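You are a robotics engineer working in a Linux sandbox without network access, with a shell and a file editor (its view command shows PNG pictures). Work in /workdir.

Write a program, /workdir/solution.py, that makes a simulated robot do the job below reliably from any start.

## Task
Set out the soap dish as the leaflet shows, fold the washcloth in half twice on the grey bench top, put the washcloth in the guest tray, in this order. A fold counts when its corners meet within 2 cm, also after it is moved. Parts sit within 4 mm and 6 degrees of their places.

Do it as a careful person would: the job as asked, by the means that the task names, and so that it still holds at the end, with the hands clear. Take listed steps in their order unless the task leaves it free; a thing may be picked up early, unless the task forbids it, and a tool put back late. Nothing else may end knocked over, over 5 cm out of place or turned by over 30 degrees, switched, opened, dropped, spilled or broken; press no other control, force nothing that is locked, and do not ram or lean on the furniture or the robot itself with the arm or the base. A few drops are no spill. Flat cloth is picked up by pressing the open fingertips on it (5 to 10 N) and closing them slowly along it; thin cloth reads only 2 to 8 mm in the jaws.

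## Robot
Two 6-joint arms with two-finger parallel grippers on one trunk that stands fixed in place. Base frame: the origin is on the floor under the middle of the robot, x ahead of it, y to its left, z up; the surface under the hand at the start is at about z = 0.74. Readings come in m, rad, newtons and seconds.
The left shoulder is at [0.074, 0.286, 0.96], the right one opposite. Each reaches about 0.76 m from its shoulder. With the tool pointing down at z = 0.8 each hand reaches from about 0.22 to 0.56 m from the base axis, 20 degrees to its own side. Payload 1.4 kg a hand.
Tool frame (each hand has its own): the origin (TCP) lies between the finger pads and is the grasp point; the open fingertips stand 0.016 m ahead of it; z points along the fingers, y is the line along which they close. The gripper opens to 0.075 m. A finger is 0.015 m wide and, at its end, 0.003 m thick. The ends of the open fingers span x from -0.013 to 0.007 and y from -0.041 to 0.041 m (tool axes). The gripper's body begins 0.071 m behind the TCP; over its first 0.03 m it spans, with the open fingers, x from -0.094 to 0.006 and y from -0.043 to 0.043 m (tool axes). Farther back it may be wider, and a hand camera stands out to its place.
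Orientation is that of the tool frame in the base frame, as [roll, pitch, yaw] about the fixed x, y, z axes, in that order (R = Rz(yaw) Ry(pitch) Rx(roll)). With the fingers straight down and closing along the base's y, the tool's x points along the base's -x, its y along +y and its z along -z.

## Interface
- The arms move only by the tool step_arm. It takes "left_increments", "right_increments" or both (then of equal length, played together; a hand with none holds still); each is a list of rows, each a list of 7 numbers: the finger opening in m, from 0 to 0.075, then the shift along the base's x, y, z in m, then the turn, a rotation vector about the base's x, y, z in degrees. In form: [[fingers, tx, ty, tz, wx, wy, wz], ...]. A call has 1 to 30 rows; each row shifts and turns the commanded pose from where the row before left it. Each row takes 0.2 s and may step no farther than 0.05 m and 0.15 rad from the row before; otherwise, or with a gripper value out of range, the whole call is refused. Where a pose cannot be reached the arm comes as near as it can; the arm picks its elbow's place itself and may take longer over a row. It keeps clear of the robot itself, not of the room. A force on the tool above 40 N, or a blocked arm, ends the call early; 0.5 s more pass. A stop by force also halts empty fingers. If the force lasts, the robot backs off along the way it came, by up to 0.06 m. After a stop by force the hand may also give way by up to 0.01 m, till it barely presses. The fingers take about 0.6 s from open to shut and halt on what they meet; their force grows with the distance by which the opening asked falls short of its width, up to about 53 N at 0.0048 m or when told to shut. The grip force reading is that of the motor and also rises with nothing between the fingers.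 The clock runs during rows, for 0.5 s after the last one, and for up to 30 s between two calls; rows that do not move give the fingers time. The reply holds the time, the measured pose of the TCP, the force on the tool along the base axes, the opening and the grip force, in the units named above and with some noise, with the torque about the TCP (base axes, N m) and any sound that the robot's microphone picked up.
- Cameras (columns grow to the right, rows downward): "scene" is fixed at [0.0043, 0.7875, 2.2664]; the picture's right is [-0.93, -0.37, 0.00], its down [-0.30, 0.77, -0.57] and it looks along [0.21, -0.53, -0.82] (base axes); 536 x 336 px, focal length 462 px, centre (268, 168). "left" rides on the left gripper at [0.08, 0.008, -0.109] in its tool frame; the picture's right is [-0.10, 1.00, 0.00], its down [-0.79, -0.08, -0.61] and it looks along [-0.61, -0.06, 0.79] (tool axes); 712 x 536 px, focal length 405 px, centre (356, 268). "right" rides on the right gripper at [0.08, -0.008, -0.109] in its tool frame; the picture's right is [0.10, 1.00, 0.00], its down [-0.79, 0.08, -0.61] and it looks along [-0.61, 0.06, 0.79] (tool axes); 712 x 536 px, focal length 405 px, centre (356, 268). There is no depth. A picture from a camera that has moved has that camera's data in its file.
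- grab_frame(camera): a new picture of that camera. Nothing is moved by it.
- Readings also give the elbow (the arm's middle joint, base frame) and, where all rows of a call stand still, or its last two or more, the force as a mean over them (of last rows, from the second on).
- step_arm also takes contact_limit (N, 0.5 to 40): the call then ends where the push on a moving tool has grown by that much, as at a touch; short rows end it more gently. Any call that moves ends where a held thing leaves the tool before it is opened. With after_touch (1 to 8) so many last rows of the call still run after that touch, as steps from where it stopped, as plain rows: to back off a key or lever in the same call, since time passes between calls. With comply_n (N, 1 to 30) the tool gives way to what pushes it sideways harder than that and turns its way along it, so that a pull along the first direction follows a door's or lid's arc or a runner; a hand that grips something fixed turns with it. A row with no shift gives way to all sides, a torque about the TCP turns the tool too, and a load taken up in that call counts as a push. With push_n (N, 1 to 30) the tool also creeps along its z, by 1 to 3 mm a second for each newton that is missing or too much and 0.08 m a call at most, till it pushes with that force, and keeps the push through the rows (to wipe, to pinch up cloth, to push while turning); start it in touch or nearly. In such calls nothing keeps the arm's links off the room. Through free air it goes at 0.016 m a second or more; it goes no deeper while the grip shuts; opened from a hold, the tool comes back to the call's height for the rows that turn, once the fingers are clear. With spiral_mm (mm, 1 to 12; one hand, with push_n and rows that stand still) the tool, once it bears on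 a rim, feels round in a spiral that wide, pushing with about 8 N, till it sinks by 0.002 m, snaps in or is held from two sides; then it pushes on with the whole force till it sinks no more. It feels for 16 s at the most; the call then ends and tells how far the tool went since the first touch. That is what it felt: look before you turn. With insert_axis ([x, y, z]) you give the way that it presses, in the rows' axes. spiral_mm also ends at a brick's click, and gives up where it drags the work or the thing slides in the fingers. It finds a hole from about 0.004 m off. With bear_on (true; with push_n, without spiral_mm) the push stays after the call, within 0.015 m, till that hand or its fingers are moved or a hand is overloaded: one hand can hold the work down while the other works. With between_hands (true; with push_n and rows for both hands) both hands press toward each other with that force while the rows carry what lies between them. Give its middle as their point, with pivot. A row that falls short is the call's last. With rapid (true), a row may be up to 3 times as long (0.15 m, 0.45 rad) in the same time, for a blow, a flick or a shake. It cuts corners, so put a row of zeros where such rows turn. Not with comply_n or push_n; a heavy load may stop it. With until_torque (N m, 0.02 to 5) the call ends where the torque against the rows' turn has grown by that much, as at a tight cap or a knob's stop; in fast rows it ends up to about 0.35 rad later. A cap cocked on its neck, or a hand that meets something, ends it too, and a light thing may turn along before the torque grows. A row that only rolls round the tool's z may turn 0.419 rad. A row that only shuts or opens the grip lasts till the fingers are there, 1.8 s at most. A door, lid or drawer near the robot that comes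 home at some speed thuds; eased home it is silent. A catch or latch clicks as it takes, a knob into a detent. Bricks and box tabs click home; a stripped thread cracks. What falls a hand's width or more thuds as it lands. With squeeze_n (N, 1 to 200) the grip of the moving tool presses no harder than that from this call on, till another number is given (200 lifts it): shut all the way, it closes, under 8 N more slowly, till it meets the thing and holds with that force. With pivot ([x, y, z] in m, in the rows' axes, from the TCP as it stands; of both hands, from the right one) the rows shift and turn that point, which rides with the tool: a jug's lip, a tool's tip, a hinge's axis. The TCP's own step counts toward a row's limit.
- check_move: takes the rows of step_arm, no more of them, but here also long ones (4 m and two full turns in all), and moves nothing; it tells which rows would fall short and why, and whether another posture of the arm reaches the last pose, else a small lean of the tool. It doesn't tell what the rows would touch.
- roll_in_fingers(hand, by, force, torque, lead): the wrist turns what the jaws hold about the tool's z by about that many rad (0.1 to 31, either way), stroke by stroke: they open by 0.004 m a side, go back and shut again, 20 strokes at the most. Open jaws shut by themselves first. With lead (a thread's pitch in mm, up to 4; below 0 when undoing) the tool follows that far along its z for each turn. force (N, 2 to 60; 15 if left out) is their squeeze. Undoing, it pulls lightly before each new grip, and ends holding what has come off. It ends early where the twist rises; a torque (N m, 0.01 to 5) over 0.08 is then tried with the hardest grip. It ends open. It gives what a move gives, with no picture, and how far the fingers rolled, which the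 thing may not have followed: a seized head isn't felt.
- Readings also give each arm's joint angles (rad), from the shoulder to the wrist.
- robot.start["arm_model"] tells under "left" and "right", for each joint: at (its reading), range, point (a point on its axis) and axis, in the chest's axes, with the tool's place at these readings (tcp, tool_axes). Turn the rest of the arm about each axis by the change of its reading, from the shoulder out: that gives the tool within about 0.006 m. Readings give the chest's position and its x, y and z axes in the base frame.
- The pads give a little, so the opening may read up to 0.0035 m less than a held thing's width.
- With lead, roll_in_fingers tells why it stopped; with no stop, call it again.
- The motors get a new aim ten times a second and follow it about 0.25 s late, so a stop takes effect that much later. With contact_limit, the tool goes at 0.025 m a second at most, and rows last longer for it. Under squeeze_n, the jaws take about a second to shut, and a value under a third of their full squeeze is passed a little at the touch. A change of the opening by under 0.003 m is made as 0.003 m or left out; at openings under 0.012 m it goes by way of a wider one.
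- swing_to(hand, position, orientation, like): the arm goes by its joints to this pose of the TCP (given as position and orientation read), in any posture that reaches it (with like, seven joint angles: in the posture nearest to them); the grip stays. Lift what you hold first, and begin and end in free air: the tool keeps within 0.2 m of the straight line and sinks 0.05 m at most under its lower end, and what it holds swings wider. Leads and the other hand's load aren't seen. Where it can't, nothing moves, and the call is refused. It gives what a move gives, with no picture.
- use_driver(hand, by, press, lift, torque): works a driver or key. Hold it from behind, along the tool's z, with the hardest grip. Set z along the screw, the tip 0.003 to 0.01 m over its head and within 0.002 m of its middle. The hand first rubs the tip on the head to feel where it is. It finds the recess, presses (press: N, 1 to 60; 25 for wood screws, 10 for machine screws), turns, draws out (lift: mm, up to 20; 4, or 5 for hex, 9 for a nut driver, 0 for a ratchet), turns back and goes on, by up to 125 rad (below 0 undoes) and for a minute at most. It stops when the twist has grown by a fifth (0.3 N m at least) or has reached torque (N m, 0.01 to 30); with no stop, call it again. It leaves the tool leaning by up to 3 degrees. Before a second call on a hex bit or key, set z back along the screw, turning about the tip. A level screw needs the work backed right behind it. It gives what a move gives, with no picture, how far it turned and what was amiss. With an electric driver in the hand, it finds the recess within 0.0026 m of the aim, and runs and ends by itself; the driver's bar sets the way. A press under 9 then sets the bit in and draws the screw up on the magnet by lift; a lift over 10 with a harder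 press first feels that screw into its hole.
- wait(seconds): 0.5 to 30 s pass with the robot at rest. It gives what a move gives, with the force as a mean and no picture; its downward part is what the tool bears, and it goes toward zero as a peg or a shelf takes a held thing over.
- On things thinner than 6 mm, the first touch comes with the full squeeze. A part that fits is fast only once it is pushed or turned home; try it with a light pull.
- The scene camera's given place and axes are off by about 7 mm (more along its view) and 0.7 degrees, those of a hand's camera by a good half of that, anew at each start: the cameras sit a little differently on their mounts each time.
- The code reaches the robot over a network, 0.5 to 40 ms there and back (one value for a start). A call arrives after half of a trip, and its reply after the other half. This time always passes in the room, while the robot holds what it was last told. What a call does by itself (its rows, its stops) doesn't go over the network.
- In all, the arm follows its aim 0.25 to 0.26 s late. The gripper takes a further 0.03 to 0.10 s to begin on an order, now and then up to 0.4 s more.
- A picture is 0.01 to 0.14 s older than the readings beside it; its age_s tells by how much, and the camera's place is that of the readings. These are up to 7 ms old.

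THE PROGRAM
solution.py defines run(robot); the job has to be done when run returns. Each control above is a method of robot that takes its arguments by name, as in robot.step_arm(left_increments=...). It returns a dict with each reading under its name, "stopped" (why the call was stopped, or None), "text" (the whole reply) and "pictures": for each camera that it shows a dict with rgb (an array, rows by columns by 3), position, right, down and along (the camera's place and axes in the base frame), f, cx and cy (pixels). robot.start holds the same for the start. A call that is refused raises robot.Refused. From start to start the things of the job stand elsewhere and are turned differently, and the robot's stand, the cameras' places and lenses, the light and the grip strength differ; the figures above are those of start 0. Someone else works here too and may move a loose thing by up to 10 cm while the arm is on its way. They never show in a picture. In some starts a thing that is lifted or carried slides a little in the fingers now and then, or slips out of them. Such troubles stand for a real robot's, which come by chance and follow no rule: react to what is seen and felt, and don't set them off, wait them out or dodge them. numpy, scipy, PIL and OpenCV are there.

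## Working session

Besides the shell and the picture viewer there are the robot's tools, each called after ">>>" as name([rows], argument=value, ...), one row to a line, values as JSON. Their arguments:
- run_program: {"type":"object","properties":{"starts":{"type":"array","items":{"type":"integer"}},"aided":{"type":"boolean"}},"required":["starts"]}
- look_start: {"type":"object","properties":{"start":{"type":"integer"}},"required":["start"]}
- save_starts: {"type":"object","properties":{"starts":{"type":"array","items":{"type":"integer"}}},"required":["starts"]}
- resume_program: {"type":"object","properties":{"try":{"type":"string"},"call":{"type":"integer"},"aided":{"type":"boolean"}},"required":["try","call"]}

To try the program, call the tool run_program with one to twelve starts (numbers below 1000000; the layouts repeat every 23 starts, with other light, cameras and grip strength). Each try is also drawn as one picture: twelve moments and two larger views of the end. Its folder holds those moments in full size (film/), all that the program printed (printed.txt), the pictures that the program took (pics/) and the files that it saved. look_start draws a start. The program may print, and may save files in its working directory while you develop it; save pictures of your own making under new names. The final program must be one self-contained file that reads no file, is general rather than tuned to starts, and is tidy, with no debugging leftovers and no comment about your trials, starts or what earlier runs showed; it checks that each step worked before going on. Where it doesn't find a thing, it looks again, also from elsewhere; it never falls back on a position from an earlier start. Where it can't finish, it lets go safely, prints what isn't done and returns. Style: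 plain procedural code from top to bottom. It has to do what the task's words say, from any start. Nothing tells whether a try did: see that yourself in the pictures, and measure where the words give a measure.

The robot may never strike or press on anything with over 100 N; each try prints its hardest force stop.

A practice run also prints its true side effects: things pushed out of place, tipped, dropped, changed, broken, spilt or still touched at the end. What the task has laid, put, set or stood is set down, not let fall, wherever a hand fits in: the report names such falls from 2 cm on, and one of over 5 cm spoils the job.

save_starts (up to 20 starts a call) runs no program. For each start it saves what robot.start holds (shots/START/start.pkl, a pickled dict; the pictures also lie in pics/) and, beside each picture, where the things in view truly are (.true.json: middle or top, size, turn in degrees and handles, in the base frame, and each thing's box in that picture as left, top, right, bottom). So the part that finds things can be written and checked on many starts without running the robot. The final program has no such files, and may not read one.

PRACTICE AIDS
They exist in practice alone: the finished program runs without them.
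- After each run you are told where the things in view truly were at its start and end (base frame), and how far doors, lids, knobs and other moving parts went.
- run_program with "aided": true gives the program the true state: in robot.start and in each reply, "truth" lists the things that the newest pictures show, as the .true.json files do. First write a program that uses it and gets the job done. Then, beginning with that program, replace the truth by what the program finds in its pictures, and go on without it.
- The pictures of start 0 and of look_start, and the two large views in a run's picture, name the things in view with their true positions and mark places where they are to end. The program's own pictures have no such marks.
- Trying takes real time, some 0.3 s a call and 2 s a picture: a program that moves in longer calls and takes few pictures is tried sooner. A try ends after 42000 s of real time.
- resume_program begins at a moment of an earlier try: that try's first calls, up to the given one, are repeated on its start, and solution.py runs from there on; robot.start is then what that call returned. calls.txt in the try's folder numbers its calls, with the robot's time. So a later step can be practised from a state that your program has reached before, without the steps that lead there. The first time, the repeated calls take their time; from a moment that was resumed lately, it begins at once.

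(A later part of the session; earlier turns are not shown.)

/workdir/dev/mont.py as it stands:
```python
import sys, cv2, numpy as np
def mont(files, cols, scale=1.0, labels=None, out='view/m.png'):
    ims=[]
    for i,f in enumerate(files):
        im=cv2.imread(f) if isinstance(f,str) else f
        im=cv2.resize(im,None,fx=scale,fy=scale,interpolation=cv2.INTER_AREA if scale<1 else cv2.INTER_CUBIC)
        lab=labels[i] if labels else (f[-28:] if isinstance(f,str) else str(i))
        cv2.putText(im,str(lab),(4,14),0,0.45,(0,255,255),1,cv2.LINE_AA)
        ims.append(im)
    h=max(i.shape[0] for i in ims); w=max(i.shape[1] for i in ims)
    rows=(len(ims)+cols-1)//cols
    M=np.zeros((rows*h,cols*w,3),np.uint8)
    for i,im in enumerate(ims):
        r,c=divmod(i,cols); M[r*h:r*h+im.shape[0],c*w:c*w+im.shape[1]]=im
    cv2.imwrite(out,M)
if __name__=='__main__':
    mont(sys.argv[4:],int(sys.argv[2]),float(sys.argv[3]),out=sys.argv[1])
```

View /workdir/view/s1.png

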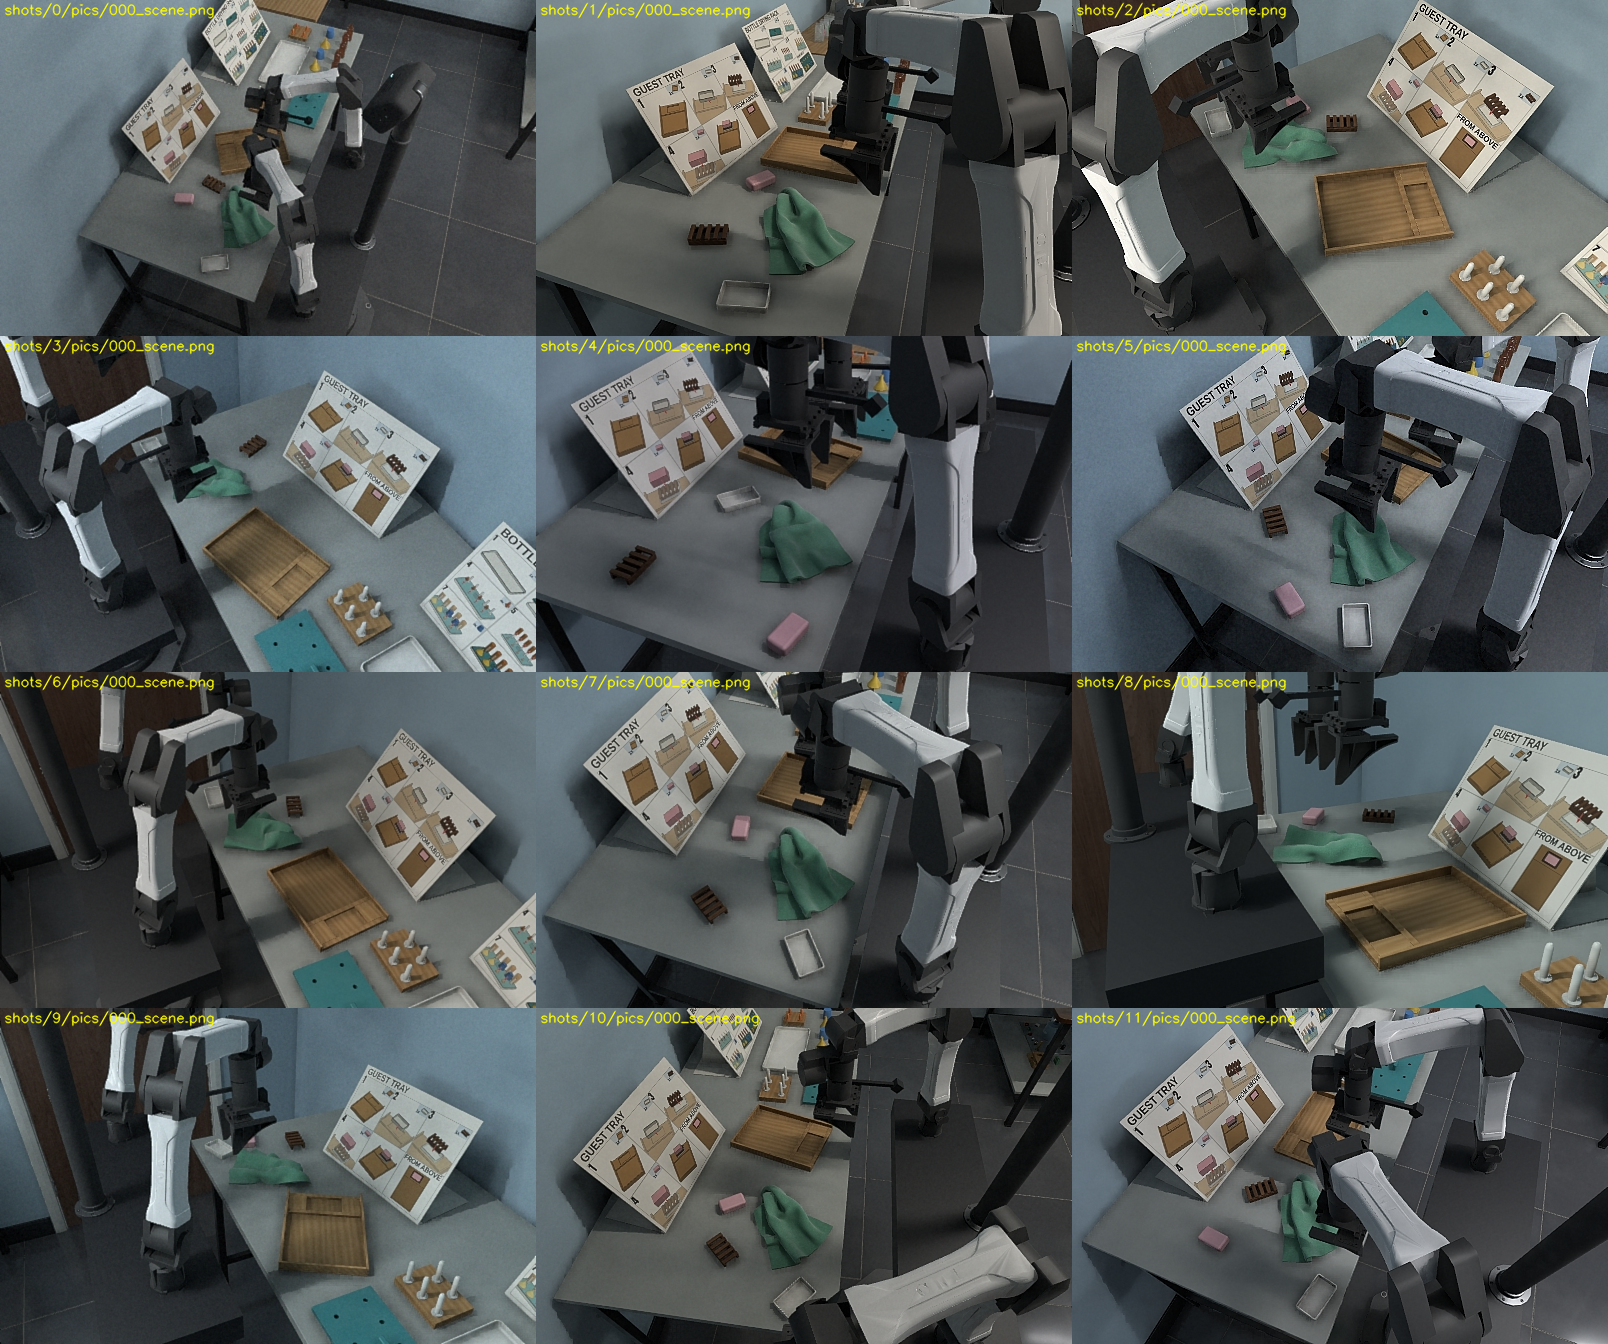

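View /workdir/view/s2.png

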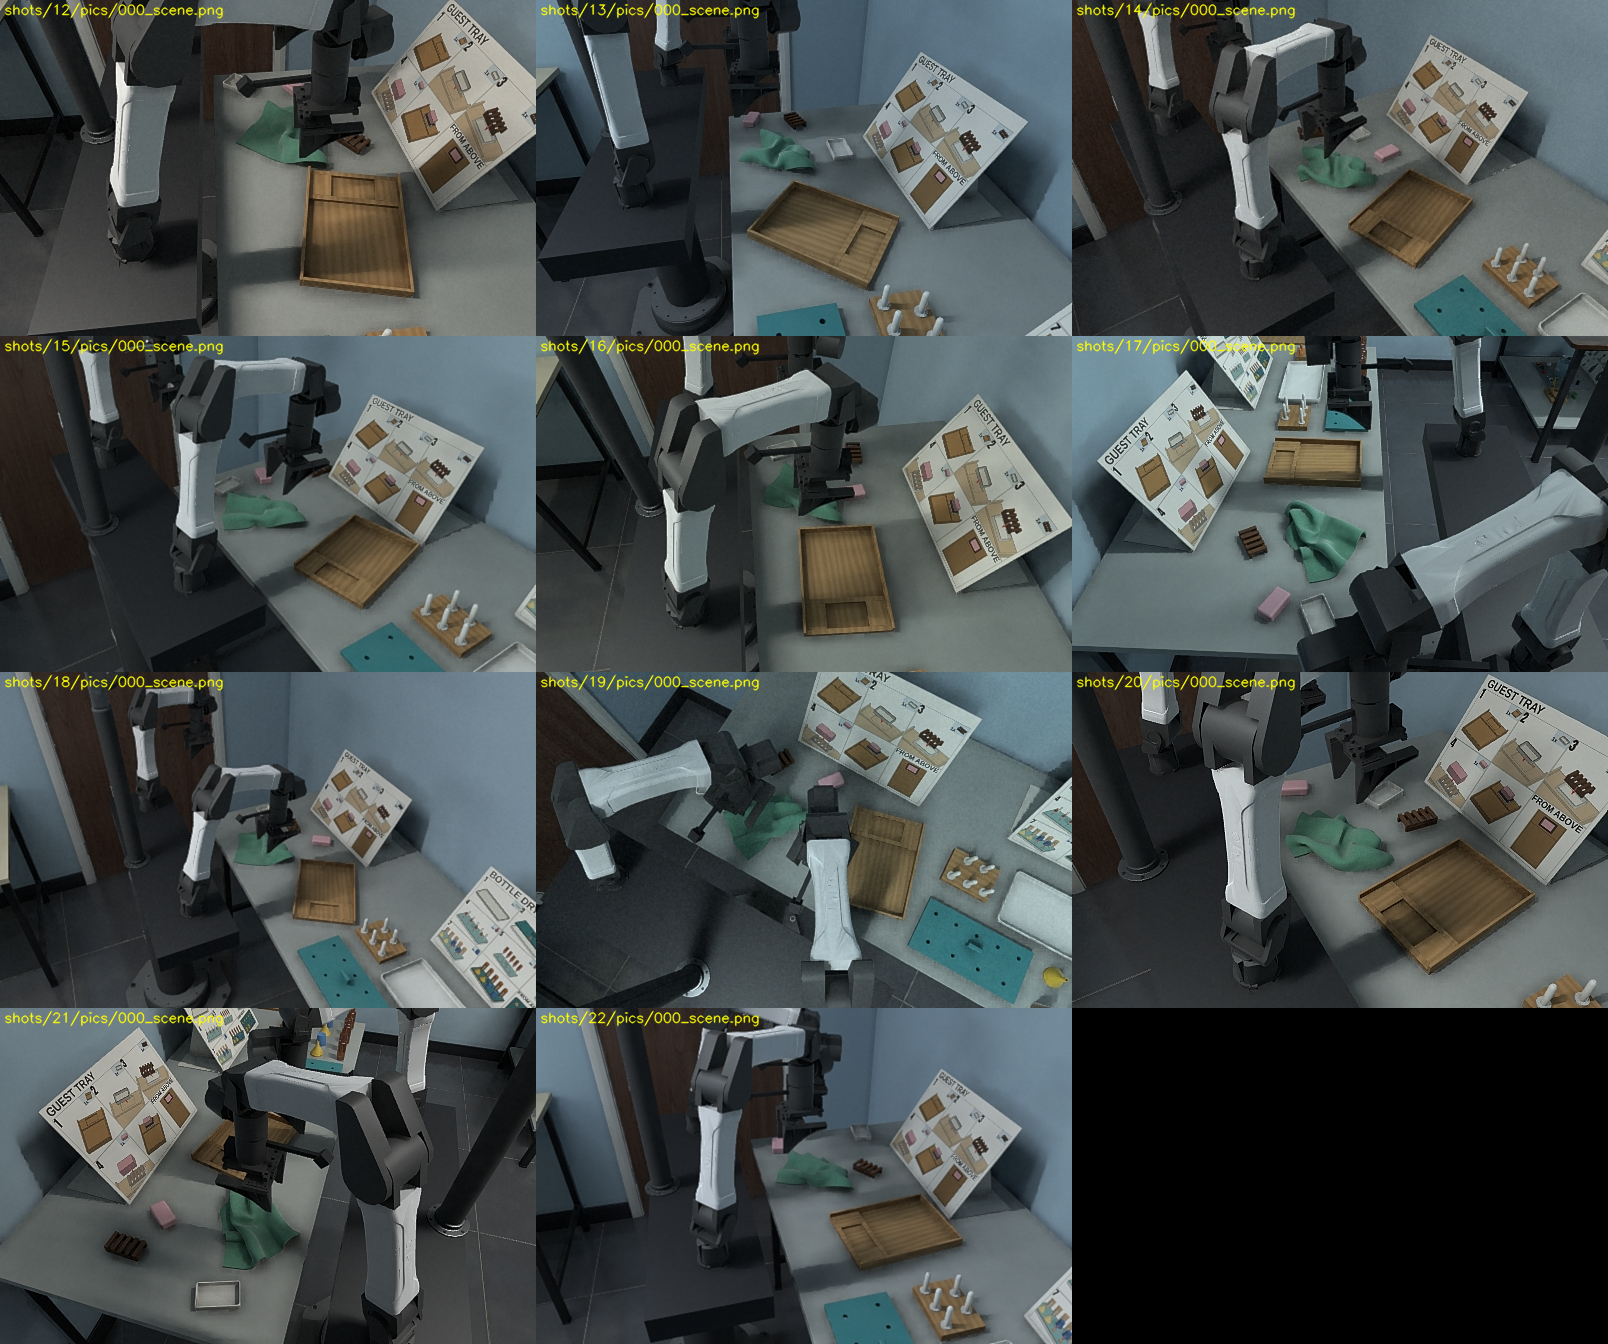

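```bash
cd /workdir; python3 dev/mont.py view/l1.png 4 0.55 $(for i in 0 1 2 3 4 5 6 7 8 9 10 11; do echo shots/$i/pics/000_left.png; done); python3 - <<'EOF'
import json,pickle
for i in range(23):
    d=pickle.load(open(f'/workdir/shots/{i}/start.pkl','rb'))
    p=d['pictures']
    print(i,d['left_position'],d['right_position'],p['scene']['position'],p['scene']['f'],p['left']['f'],p['right']['f'],p['left']['rgb'].shape,p['scene']['rgb'].shape, d['chest position'])
    t=json.load(open(f'/workdir/shots/{i}/pics/000_scene.true.json'))
    for x in t['things']:
        if 'leaflet' in x['name']: print('    ',x)
EOF
```

```text
0 [0.2686, 0.0515, 1.0045] [0.3389, -0.2444, 0.9563] [0.0043 0.7875 2.2664] 461.6 405.1 405.1 (536, 712, 3) (336, 536, 3) [0.0001, 0.0, 0.9601]
1 [0.2725, 0.0249, 0.9869] [0.3168, -0.2329, 0.9564] [0.2196 0.5955 1.3745] 390.1 405.1 405.1 (536, 712, 3) (336, 536, 3) [0.0001, -0.0, 0.96]
2 [0.3215, 0.0819, 0.9572] [0.2969, -0.1495, 1.0108] [ 0.1504 -0.6476  1.5227] 398.4 405.1 405.1 (536, 712, 3) (336, 536, 3) [0.0, -0.0001, 0.9599]
3 [0.2767, 0.4475, 0.9531] [0.2819, -0.1786, 1.0089] [ 0.1273 -0.8996  1.8184] 461.6 405.1 405.1 (536, 712, 3) (336, 536, 3) [0.0001, -0.0001, 0.9599]
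4 [0.3017, 0.1421, 1.0192] [0.3059, -0.1301, 0.9565] [0.1122 0.7077 1.4031] 445.5 405.1 405.1 (536, 712, 3) (336, 536, 3) [0.0, -0.0001, 0.9599]
5 [0.319, 0.2336, 1.0213] [0.2663, -0.0548, 0.9567] [0.1687 0.6496 1.5199] 400.5 405.1 405.1 (536, 712, 3) (336, 536, 3) [-0.0, -0.0, 0.9601]
6 [0.3453, 0.1913, 0.9565] [0.3078, -0.1259, 0.9903] [ 0.0622 -0.9317  1.7133] 461.6 405.1 405.1 (536, 712, 3) (336, 536, 3) [-0.0001, 0.0003, 0.9599]
7 [0.2581, 0.0827, 0.9985] [0.312, -0.1187, 0.957] [0.1916 0.5747 1.5632] 398.2 405.1 405.1 (536, 712, 3) (336, 536, 3) [-0.0, -0.0, 0.96]
8 [0.3209, 0.0856, 0.9576] [0.287, -0.1692, 0.9872] [-0.003  -0.8543  1.1832] 461.6 405.1 405.1 (536, 712, 3) (336, 536, 3) [-0.0, 0.0, 0.96]
     {'name': 'guest tray leaflet', 'centre': [0.689, -0.219, 0.873], 'size': [0.42, 0.193, 0.265], 'yaw': -95.0, 'tilt': 0, 'foot_top_z': [0.74, 1.005], 'box': [356, 53, 536, 260]}
9 [0.2884, 0.5611, 0.9567] [0.2664, -0.0711, 1.0039] [ 6.0000e-04 -9.5110e-01  1.5459e+00] 461.6 405.1 405.1 (536, 712, 3) (336, 536, 3) [0.0, -0.0001, 0.9599]
10 [0.2851, 0.4356, 1.0066] [0.2934, -0.1567, 0.9924] [0.33   0.5498 1.6459] 370.7 405.1 405.1 (536, 712, 3) (336, 536, 3) [-0.0, -0.0001, 0.96]
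11 [0.2672, 0.0443, 0.9592] [0.3397, -0.1992, 0.9564] [0.2107 0.3395 1.6352] 354.8 405.1 405.1 (536, 712, 3) (336, 536, 3) [-0.0, 0.0, 0.96]
12 [0.3525, 0.1807, 0.9571] [0.3556, -0.1676, 0.9571] [ 0.2496 -0.6789  1.4466] 401.6 405.1 405.1 (536, 712, 3) (336, 536, 3) [0.0002, 0.0, 0.96]
     {'name': 'guest tray leaflet', 'centre': [0.74, 0.009, 0.873], 'size': [0.42, 0.193, 0.265], 'yaw': -86.0, 'tilt': 0, 'foot_top_z': [0.74, 1.005], 'box': [371, 0, 536, 212]}
13 [0.2679, 0.0571, 1.0016] [0.2827, -0.1773, 0.9956] [ 0.3015 -0.8932  1.3322] 353.1 405.1 405.1 (536, 712, 3) (336, 536, 3) [-0.0, -0.0001, 0.96]
14 [0.2764, 0.4408, 0.9535] [0.2788, -0.183, 1.0165] [-0.1155 -0.8902  1.6162] 461.6 405.1 405.1 (536, 712, 3) (336, 536, 3) [0.0, -0.0, 0.9601]
15 [0.2864, 0.4249, 0.9553] [0.3137, -0.2385, 0.9995] [-0.1762 -0.9807  1.5479] 461.6 405.1 405.1 (536, 712, 3) (336, 536, 3) [-0.0001, -0.0001, 0.9599]
16 [0.303, 0.1441, 1.0175] [0.3031, -0.1357, 1.0085] [ 0.2536 -0.6042  1.566 ] 363.5 405.1 405.1 (536, 712, 3) (336, 536, 3) [-0.0, 0.0001, 0.9599]
17 [0.2889, 0.4165, 0.953] [0.3452, -0.241, 0.9978] [0.3779 0.639  1.5459] 414.3 405.1 405.1 (536, 712, 3) (336, 536, 3) [0.0, 0.0002, 0.96]
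18 [0.2812, 0.4361, 0.9942] [0.3429, -0.1932, 0.9565] [-0.118  -1.2662  1.9062] 461.6 405.1 405.1 (536, 712, 3) (336, 536, 3) [0.0002, -0.0001, 0.96]
19 [0.3217, 0.0831, 0.958] [0.3036, -0.1374, 0.9563] [ 0.1969 -0.1802  1.7656] 361.4 405.1 405.1 (536, 712, 3) (336, 536, 3) [-0.0001, 0.0002, 0.9601]
20 [0.2538, 0.0983, 1.0142] [0.2944, -0.1545, 1.0196] [-0.0019 -0.6802  1.4447] 458.4 405.1 405.1 (536, 712, 3) (336, 536, 3) [-0.0002, 0.0001, 0.9599]
21 [0.3135, 0.1089, 0.957] [0.3053, -0.1305, 0.9568] [0.1963 0.5947 1.5315] 385.8 405.1 405.1 (536, 712, 3) (336, 536, 3) [0.0001, -0.0001, 0.9599]
22 [0.342, 0.1955, 0.9568] [0.2578, -0.0821, 1.0026] [ 0.0789 -1.0455  1.5503] 461.6 405.1 405.1 (536, 712, 3) (336, 536, 3) [-0.0, 0.0, 0.96]
```

View /workdir/view/l1.png

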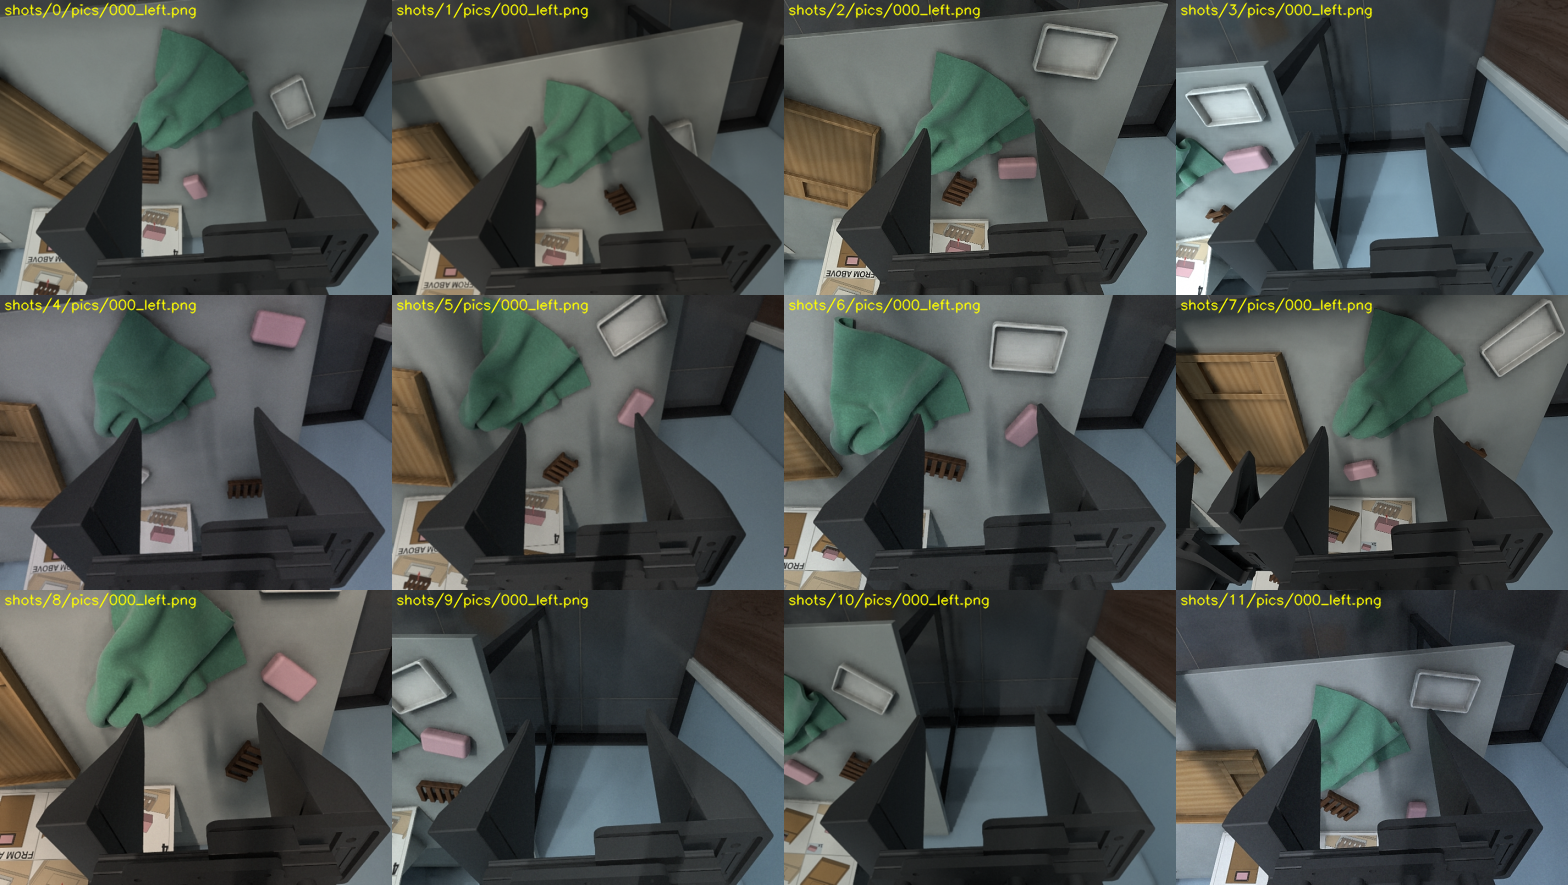

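```bash
cd /workdir; cat > dev/kin.py <<'EOF'
import numpy as np, pickle
from scipy.spatial.transform import Rotation as Rot
J=[0,1,3,4,5,6]
def rv(v): return Rot.from_rotvec(v).as_matrix()
def make_arm(start,hand):
    m=start['arm_model'][hand]
    C=np.array(start['chest position']); C=np.array([0,0,round(C[2],2)])
    ax=np.array(m['axis'])[J]; ax/=np.linalg.norm(ax,axis=1)[:,None]
    T=np.array(m['tool_axes']).T; u,_,v=np.linalg.svd(T)
    return dict(at=np.array(m['at'])[J],rng=np.array(m['range'])[J],pt=np.array(m['point'])[J]+C,ax=ax,tcp=np.array(m['tcp'])+C,R=u@v)
def fk(a,q,full=False):
    R=np.eye(3);t=np.zeros(3);P=[];A=[]
    for i in range(6):
        P.append(R@a['pt'][i]+t);A.append(R@a['ax'][i])
        Ri=rv(a['ax'][i]*(q[i]-a['at'][i]))
        t=t+R@(a['pt'][i]-Ri@a['pt'][i]);R=R@Ri
    p=R@a['tcp']+t
    if full: return p,R@a['R'],np.array(P),np.array(A)
    return p,R@a['R']
def ik(a,p,R,q0,it=60):
    q=np.array(q0,float)
    for _ in range(it):
        pp,RR,P,A=fk(a,q,True)
        e=np.r_[p-pp,0.2*Rot.from_matrix(R@RR.T).as_rotvec()]
        if np.linalg.norm(e)<1e-5: break
        Jm=np.r_[np.cross(A,pp-P).T,0.2*A.T]
        d=np.linalg.solve(Jm.T@Jm+1e-5*np.eye(6),Jm.T@e)
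        d*=min(1,0.4/np.abs(d).max())
        q=np.clip(q+d,a['rng'][:,0],a['rng'][:,1])
    return q,np.linalg.norm(e)
if __name__=='__main__':
    np.set_printoptions(precision=4,suppress=True)
    for s in (0,3,9):
        st=pickle.load(open(f'/workdir/shots/{s}/start.pkl','rb'))
        for h in('left','right'):
            a=make_arm(st,h)
            p,R,P,A=fk(a,np.array([0,0,np.pi/2,np.pi/2,np.pi/2,0]),True)
            print(s,h,p,'\n',R,'\n',np.c_[P,A])
            p,R=fk(a,np.array(st[h+'_joint angles'])[J]);print(p,st[h+'_position'])
            R=Rot.from_euler('xyz',st[h+'_orientation']).as_matrix();c=st['pictures'][h]
            print('cam',R.T@(np.array(c['position'])-st[h+'_position']),R.T@c['right'],R.T@c['down'],R.T@c['along'])
        if s==0: print()
EOF
python3 dev/kin.py | head -60
```

```text
0 left [0.2809 0.3    1.0436] 
 [[-1.      0.     -0.0001]
 [ 0.      1.      0.    ]
 [ 0.0001  0.     -1.    ]] 
 [[ 0.06    0.3     0.9191  0.      0.     -1.    ]
 [ 0.08    0.3     0.96   -0.0001  1.      0.    ]
 [ 0.08    0.3     1.224  -0.0001  1.      0.    ]
 [ 0.325   0.3     1.284  -0.0001  1.     -0.    ]
 [ 0.3645  0.3     1.21    1.      0.0001 -0.0001]
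 [ 0.325   0.3     1.1747  0.0001 -0.      1.    ]]
[0.2683 0.0516 1.0045] [0.2686, 0.0515, 1.0045]
cam [ 0.0791  0.0082 -0.1087] [-0.0975  0.9953  0.0007] [-0.7869 -0.0767 -0.6125] [-0.6095 -0.0602  0.7906]
0 right [ 0.281  -0.3     1.0437] 
 [[-1.     -0.0001  0.0002]
 [-0.0001  1.      0.    ]
 [-0.0002  0.     -1.    ]] 
 [[ 0.06   -0.3     0.9191  0.      0.      1.    ]
 [ 0.08   -0.3     0.96   -0.0001  1.      0.    ]
 [ 0.08   -0.2999  1.224  -0.0001  1.      0.    ]
 [ 0.325  -0.2999  1.284  -0.0001  1.      0.    ]
 [ 0.3645 -0.2999  1.21   -1.     -0.0001 -0.0001]
 [ 0.325  -0.3     1.1747  0.0001  0.     -1.    ]]
[ 0.3387 -0.2442  0.9561] [0.3389, -0.2444, 0.9563]
cam [ 0.08   -0.008  -0.1107] [0.0965 0.9953 0.0008] [-0.7865  0.0767 -0.6129] [-0.61    0.0585  0.7902]

3 left [0.281  0.3001 1.0438] 
 [[-1.      0.0001  0.0002]
 [ 0.0001  1.      0.    ]
 [-0.0002  0.     -1.    ]] 
 [[ 0.06    0.3     0.9191  0.      0.     -1.    ]
 [ 0.08    0.2999  0.96   -0.      1.      0.    ]
 [ 0.08    0.2999  1.224  -0.      1.      0.    ]
 [ 0.325   0.2999  1.284  -0.      1.      0.    ]
 [ 0.3645  0.3     1.21    1.      0.0001  0.0001]
 [ 0.3249  0.3     1.1747 -0.0002 -0.0001  1.    ]]
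[0.277  0.4478 0.9532] [0.2767, 0.4475, 0.9531]
cam [ 0.0801  0.0081 -0.1088] [-0.0975  0.9952 -0.0015] [-0.7867 -0.0778 -0.6125] [-0.6096 -0.0586  0.7906]
3 right [ 0.281  -0.2999  1.0437] 
 [[-1.     -0.0001  0.    ]
 [-0.0001  1.      0.    ]
 [-0.      0.     -1.    ]] 
 [[ 0.06   -0.3     0.9191  0.      0.      1.    ]
 [ 0.08   -0.3     0.96   -0.0001  1.      0.    ]
 [ 0.08   -0.3     1.224  -0.0001  1.      0.    ]
 [ 0.325  -0.3     1.284  -0.0001  1.     -0.    ]
 [ 0.3645 -0.2999  1.21   -1.     -0.0001 -0.    ]
 [ 0.325  -0.3     1.1747  0.      0.     -1.    ]]
[ 0.2817 -0.1786  1.0087] [0.2819, -0.1786, 1.0089]
cam [ 0.0802 -0.0074 -0.1105] [0.0957 0.9954 0.0006] [-0.787   0.0761 -0.6122] [-0.6094  0.0582  0.7908]
9 left [0.2811 0.3    1.0437] 
 [[-1.      0.0002  0.    ]
 [ 0.0002  1.      0.0001]
 [-0.      0.0001 -1.    ]] 
 [[ 0.06    0.3     0.9191  0.      0.     -1.    ]
 [ 0.08    0.3     0.96    0.0001  1.      0.    ]
 [ 0.08    0.2999  1.224   0.0001  1.     -0.    ]
 [ 0.325   0.2999  1.284   0.0001  1.     -0.    ]
 [ 0.3645  0.3     1.21    1.     -0.0001  0.    ]
 [ 0.325   0.3     1.1747 -0.     -0.0001  1.    ]]
[0.2884 0.5612 0.9568] [0.2884, 0.5611, 0.9567]
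```

```bash
cd /workdir; cat > dev/exp_head.py <<'EOF'
import sys; sys.path.insert(0,'/workdir/dev')
import numpy as np, pickle, time, os
from scipy.spatial.transform import Rotation as Rot
from kin import *
np.set_printoptions(precision=4,suppress=True,linewidth=200)
S={}; LOG=[]
def note(r,tag=''):
    S['r']=r; LOG.append((tag,r)); return r
def pose(h):
    r=S['r']; return np.array(r[h+'_position']),Rot.from_euler('xyz',r[h+'_orientation']).as_matrix()
def joints(h): return np.array(S['r'][h+'_joint angles'])[J]
DOWN=np.diag([-1.,1,-1])
def ori(yaw=0,lean=0,side=0):
    return rv([0,0,np.radians(yaw)])@rv([0,-np.radians(lean),0])@rv([np.radians(side),0,0])@DOWN
def rows_to(h,p,R,g,step=0.04,n=None):
    p0,R0=pose(h); d=np.array(p)-p0; w=Rot.from_matrix(R@R0.T).as_rotvec()
    n=n or int(max(1,np.ceil(np.linalg.norm(d)/step),np.ceil(np.linalg.norm(w)/0.13)))
    return [[float(g),*map(float,d/n),*map(float,np.degrees(w)/n)]]*n
def move(robot,h,p,R,g=0.075,step=0.04,tag='',**kw):
    rows=rows_to(h,p,R,g,step)
    r=note(robot.step_arm(**{h+'_increments':rows},**kw),tag)
    pp,RR=pose(h)
    print(f"{r['time_s']:.1f} move {h} {tag} err",(pp-p)*1000,np.degrees(Rot.from_matrix(RR@R.T).as_rotvec()),'F',r[h+'_contact_force'],r['stopped'],list(r['pictures']))
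    return r
def snap(robot,c,tag=''):
    r=robot.grab_frame(camera=c); LOG.append((tag,r)); return r
def dump(name='log.pkl'): pickle.dump(LOG,open(name,'wb'))
EOF
cat > solution.py <<'EOF'
exec(open('/workdir/dev/exp_head.py').read())
def run(robot):
    note(robot.start,'start'); print(os.getcwd())
    t=time.time()
    r=note(robot.step_arm(left_increments=[[0.075,0,0,0,0,0,0]]*2)); print(r['text'],time.time()-t); print(r.keys())
    move(robot,'left',[0.30,0.3,1.05],ori(0,0))
    move(robot,'right',[0.33,-0.15,1.05],ori(0,0))
    t=time.time();r=snap(robot,'right');print(r['text'],r.keys(),time.time()-t)
    move(robot,'right',[0.42,-0.15,1.05],ori(0,30));snap(robot,'right')
    move(robot,'right',[0.47,-0.15,1.0],ori(0,45));snap(robot,'right')
    move(robot,'right',[0.50,-0.22,0.95],ori(0,45));snap(robot,'right')
    move(robot,'right',[0.42,-0.25,1.0],ori(0,-15));snap(robot,'right')
    move(robot,'right',[0.52,-0.25,0.87],ori(0,0));snap(robot,'right')
    move(robot,'right',[0.50,-0.25,0.82],ori(30,0));snap(robot,'right')
    move(robot,'right',[0.35,-0.3,1.0],ori(0,0))
    move(robot,'left',[0.42,0.1,1.1],ori(0,0));snap(robot,'left')
    move(robot,'left',[0.41,0.22,0.83],ori(0,0));snap(robot,'left')
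    move(robot,'left',[0.52,0.0,0.85],ori(-20,20));snap(robot,'left')
    move(robot,'left',[0.55,-0.06,0.83],ori(-20,30));snap(robot,'left')
    move(robot,'left',[0.4,0.05,0.9],ori(0,0),g=0);snap(robot,'left')
    snap(robot,'scene')
    dump()
EOF
```

```text
(no output)
```

>>> run_program(starts=[0], aided=true)

```text
start 0: the program ran to its end; ended at 22 s after 28 calls; force stops 0; side effects: none; picture: runs/004_start0/film.png
truly, at the start (base frame, m): guest tray middle [0.485, -0.297, 0.753], turned -57.0 degrees; soap dish middle [0.413, 0.224, 0.749], turned -151.0 degrees; slatted soap rest middle [0.559, -0.079, 0.751], turned -10.0 degrees; soap bar middle [0.637, 0.025, 0.753], turned 18.0 degrees; washcloth middle [0.409, 0.01, 0.758], its own corners [[0.441, 0.012, 0.743], [0.488, -0.087, 0.743], [0.267, 0.005, 0.746], [0.412, 0.153, 0.744]], 43% lying open; grey bench top top [0.585, -0.45, 0.74], turned -90.0 degrees; guest tray top [0.453, -0.319, 0.745], turned -57.0 degrees; long peg middle [0.505, -0.517, 0.783], turned -90.0 degrees; long peg middle [0.505, -0.565, 0.783], turned -90.0 degrees; long peg middle [0.565, -0.541, 0.783], turned -90.0 degrees; long peg block middle [0.535, -0.565, 0.75], turned -90.0 degrees
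truly, at the end (base frame, m): guest tray middle [0.485, -0.297, 0.753], turned -57.0 degrees; soap dish middle [0.413, 0.224, 0.749], turned -151.0 degrees; slatted soap rest middle [0.559, -0.079, 0.751], turned -10.0 degrees; soap bar middle [0.637, 0.025, 0.753], turned 18.0 degrees; washcloth middle [0.409, 0.01, 0.758], its own corners [[0.441, 0.012, 0.743], [0.488, -0.087, 0.743], [0.267, 0.005, 0.746], [0.412, 0.153, 0.744]], 43% lying open; grey bench top top [0.585, -0.45, 0.74], turned -90.0 degrees; guest tray top [0.453, -0.319, 0.745], turned -57.0 degrees; long peg middle [0.505, -0.517, 0.783], turned -90.0 degrees; long peg middle [0.505, -0.565, 0.783], turned -90.0 degrees; long peg middle [0.565, -0.541, 0.783], turned -90.0 degrees; long peg block middle [0.535, -0.565, 0.75], turned -90.0 degrees; long peg middle [0.505, -0.613, 0.783], turned -90.0 degrees; long peg middle [0.565, -0.589, 0.783], turned -90.0 degrees; peg deck middle [0.35, -0.645, 0.762], turned -90.0 degrees
ft_joint angles: [0.78, 0.325, 0.0, 1.347, 1.466, 1.578, 0.77]
left_elbow: [0.134, 0.227, 1.2098]
right_position: [0.339, -0.2443, 0.9563]
right_orientation: [3.131, 0.003, -3.139]
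right_contact_force: [-0.8, -0.3, 0.4]
right_mean force: [0.13, 0.21, 0.17]
right_moment: [-0.04, -0.03, -0.02]
right_grip_width: 0.075
right_gripper_force: 0.1
right_joint angles: [0.166, 0.211, 0.0, 1.686, 1.241, 1.56, 0.164]
right_elbow: [0.1339, -0.288, 1.218]
left joints allow a turn about the tool's z of: [2.967, -1.222]
chest position: [0.0001, 0.0, 0.9601]
chest axes: [[1.0, 0.0, 0.0], [0.0, 1.0, 0.0], [0.0, 0.0, 1.0]] 1.484407663345337
dict_keys(['stopped', 'text', 'time_s', 'left_position', 'left_orientation', 'left_contact_force', 'left_mean force', 'left_moment', 'left_grip_width', 'left_gripper_force', 'left_joint angles', 'left_elbow', 'right_position', 'right_orientation', 'right_contact_force', 'right_mean force', 'right_moment', 'right_grip_width', 'right_gripper_force', 'right_joint angles', 'right_elbow', "left joints allow a turn about the tool's z of", 'chest position', 'chest axes', 'truth', 'pictures'])
2.6 move left  err [ -4.  -83.5 -16.3] [ 0.216  -1.0867  1.0672] F [2.6, -0.7, 1.2] None []
3.9 move right  err [ -0.1 -24.4 -23.8] [ 0.8968 -0.7983  0.4986] F [-3.0, -0.4, -2.5] None []
taken dict_keys(['stopped', 'text', 'taken', 'truth', 'pictures']) 1.2857089042663574
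5.3 move right  err [-5.8  1.2 -8.2] [-0.5905  4.2164 -0.2196] F [4.8, 2.2, 2.4] None []
6.5 move right  err [-7.3  0.7 -9.2] [-0.2769  1.9128  0.0578] F [3.6, 1.6, 1.3] None []
7.6 move right  err [ 9.6 -1.7 27.7] [ 0.6167 -5.3239 -2.1812] F [-0.4, 0.0, 1.8] None []
9.8 move right  err [ 26.7  10.6 -15.6] [  0.9392 -17.1743   0.2179] F [-5.3, 0.1, -2.5] None []
11.2 move right  err [-7.6  1.5  1.8] [ 0.494   2.1195 -0.1003] F [-4.6, -0.5, -0.8] None []
12.7 move right  err [ -5.2  -7.2 -13.7] [ 0.3596  2.0298 -2.3101] F [6.2, -0.2, -0.4] None []
14.8 move right  err [16.2  7.8 10.9] [-0.7635 -3.64    4.0724] F [2.3, 1.3, 2.0] None []
15.5 move left  err [-125.7  116.7  -66.5] [ 0.3224 -0.6866  0.3224] F [-0.9, -0.2, -1.8] None []
17.3 move left  err [-15.3   0.8   1.5] [0.8343 2.1206 0.0758] F [-3.2, 0.1, -0.9] None []
19.5 move left  err [18.1 -9.1 11.1] [-3.5625 -2.7299 -0.6606] F [-3.9, 1.3, -0.6] None []
20.6 move left  err [-6.3  8.5  3.4] [ 0.5882  1.4682 -1.5032] F [-1.5, 2.3, 0.7] None []
22.2 move left  err [  8.3   8.4 -20. ] [ 1.98   -0.1943 -1.2914] F [4.1, -1.9, 0.4] None []
```

```bash
cd /workdir; ls runs/004_start0 runs/004_start0/*/ | head -80; head -5 runs/004_start0/printed.txt; cat runs/004_start0/calls.txt | head -30; ls -la . ; python3 dev/mont.py view/m.png 3 0.75 $(ls runs/004_start0/pics/*.png | tail -13 | head -12)
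```

```text
runs/004_start0:
calls.txt
film
film.png
log.pkl
pics
printed.txt
solution.py

runs/004_start0/film/:
00_0s.png
01_0s.png
02_5s.png
03_5s.png
04_11s.png
05_11s.png
06_17s.png
07_17s.png
08_22s.png
09_22s.png
10_22s.png
11_22s.png

runs/004_start0/pics/:
000_left.json
000_left.png
000_right.json
000_right.png
000_scene.json
000_scene.png
004_right.json
004_right.png
007_right.json
007_right.png
009_right.json
009_right.png
011_right.json
011_right.png
013_right.json
013_right.png
016_right.json
016_right.png
018_right.json
018_right.png
021_left.json
021_left.png
024_left.json
024_left.png
026_left.json
026_left.png
028_left.json
028_left.png
030_left.json
030_left.png
031_scene.json
031_scene.png
/workdir/runs/004_start0
time_s: 1.0
left_position: [0.2686, 0.0517, 1.0045]
left_orientation: [3.138, 0.007, 3.129]
left_contact_force: [-0.2, 0.7, -0.2]
1 1.0 s step_arm
2 2.6 s step_arm
3 3.9 s step_arm
4 3.9 s grab_frame
5 5.3 s step_arm
6 5.3 s grab_frame
7 6.5 s step_arm
8 6.5 s grab_frame
9 7.6 s step_arm
10 7.6 s grab_frame
11 9.8 s step_arm
12 9.8 s grab_frame
13 11.2 s step_arm
14 11.2 s grab_frame
15 12.7 s step_arm
16 12.7 s grab_frame
17 14.8 s step_arm
18 15.5 s step_arm
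19 15.5 s grab_frame
20 17.3 s step_arm
21 17.3 s grab_frame
22 19.5 s step_arm
23 19.6 s grab_frame
24 20.6 s step_arm
25 20.6 s grab_frame
26 22.2 s step_arm
27 22.2 s grab_frame
28 22.2 s grab_frame
total 36
drwxr-xr-x  8 agent agent 4096 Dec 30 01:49 .
drwxr-xr-x 22 root  root  4096 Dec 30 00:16 ..
drwxr-xr-x  3 agent agent 4096 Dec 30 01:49 dev
drwxr-xr-x  2 agent agent 4096 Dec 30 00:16 pics
drwxr-xr-x  4 agent agent 4096 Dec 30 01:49 runs
drwxr-xr-x 25 agent agent 4096 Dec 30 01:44 shots
-rw-r--r--  1 agent agent 1286 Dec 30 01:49 solution.py
drwxr-xr-x  3 agent agent 4096 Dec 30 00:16 start0
drwxr-xr-x  2 agent agent 4096 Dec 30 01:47 view
```

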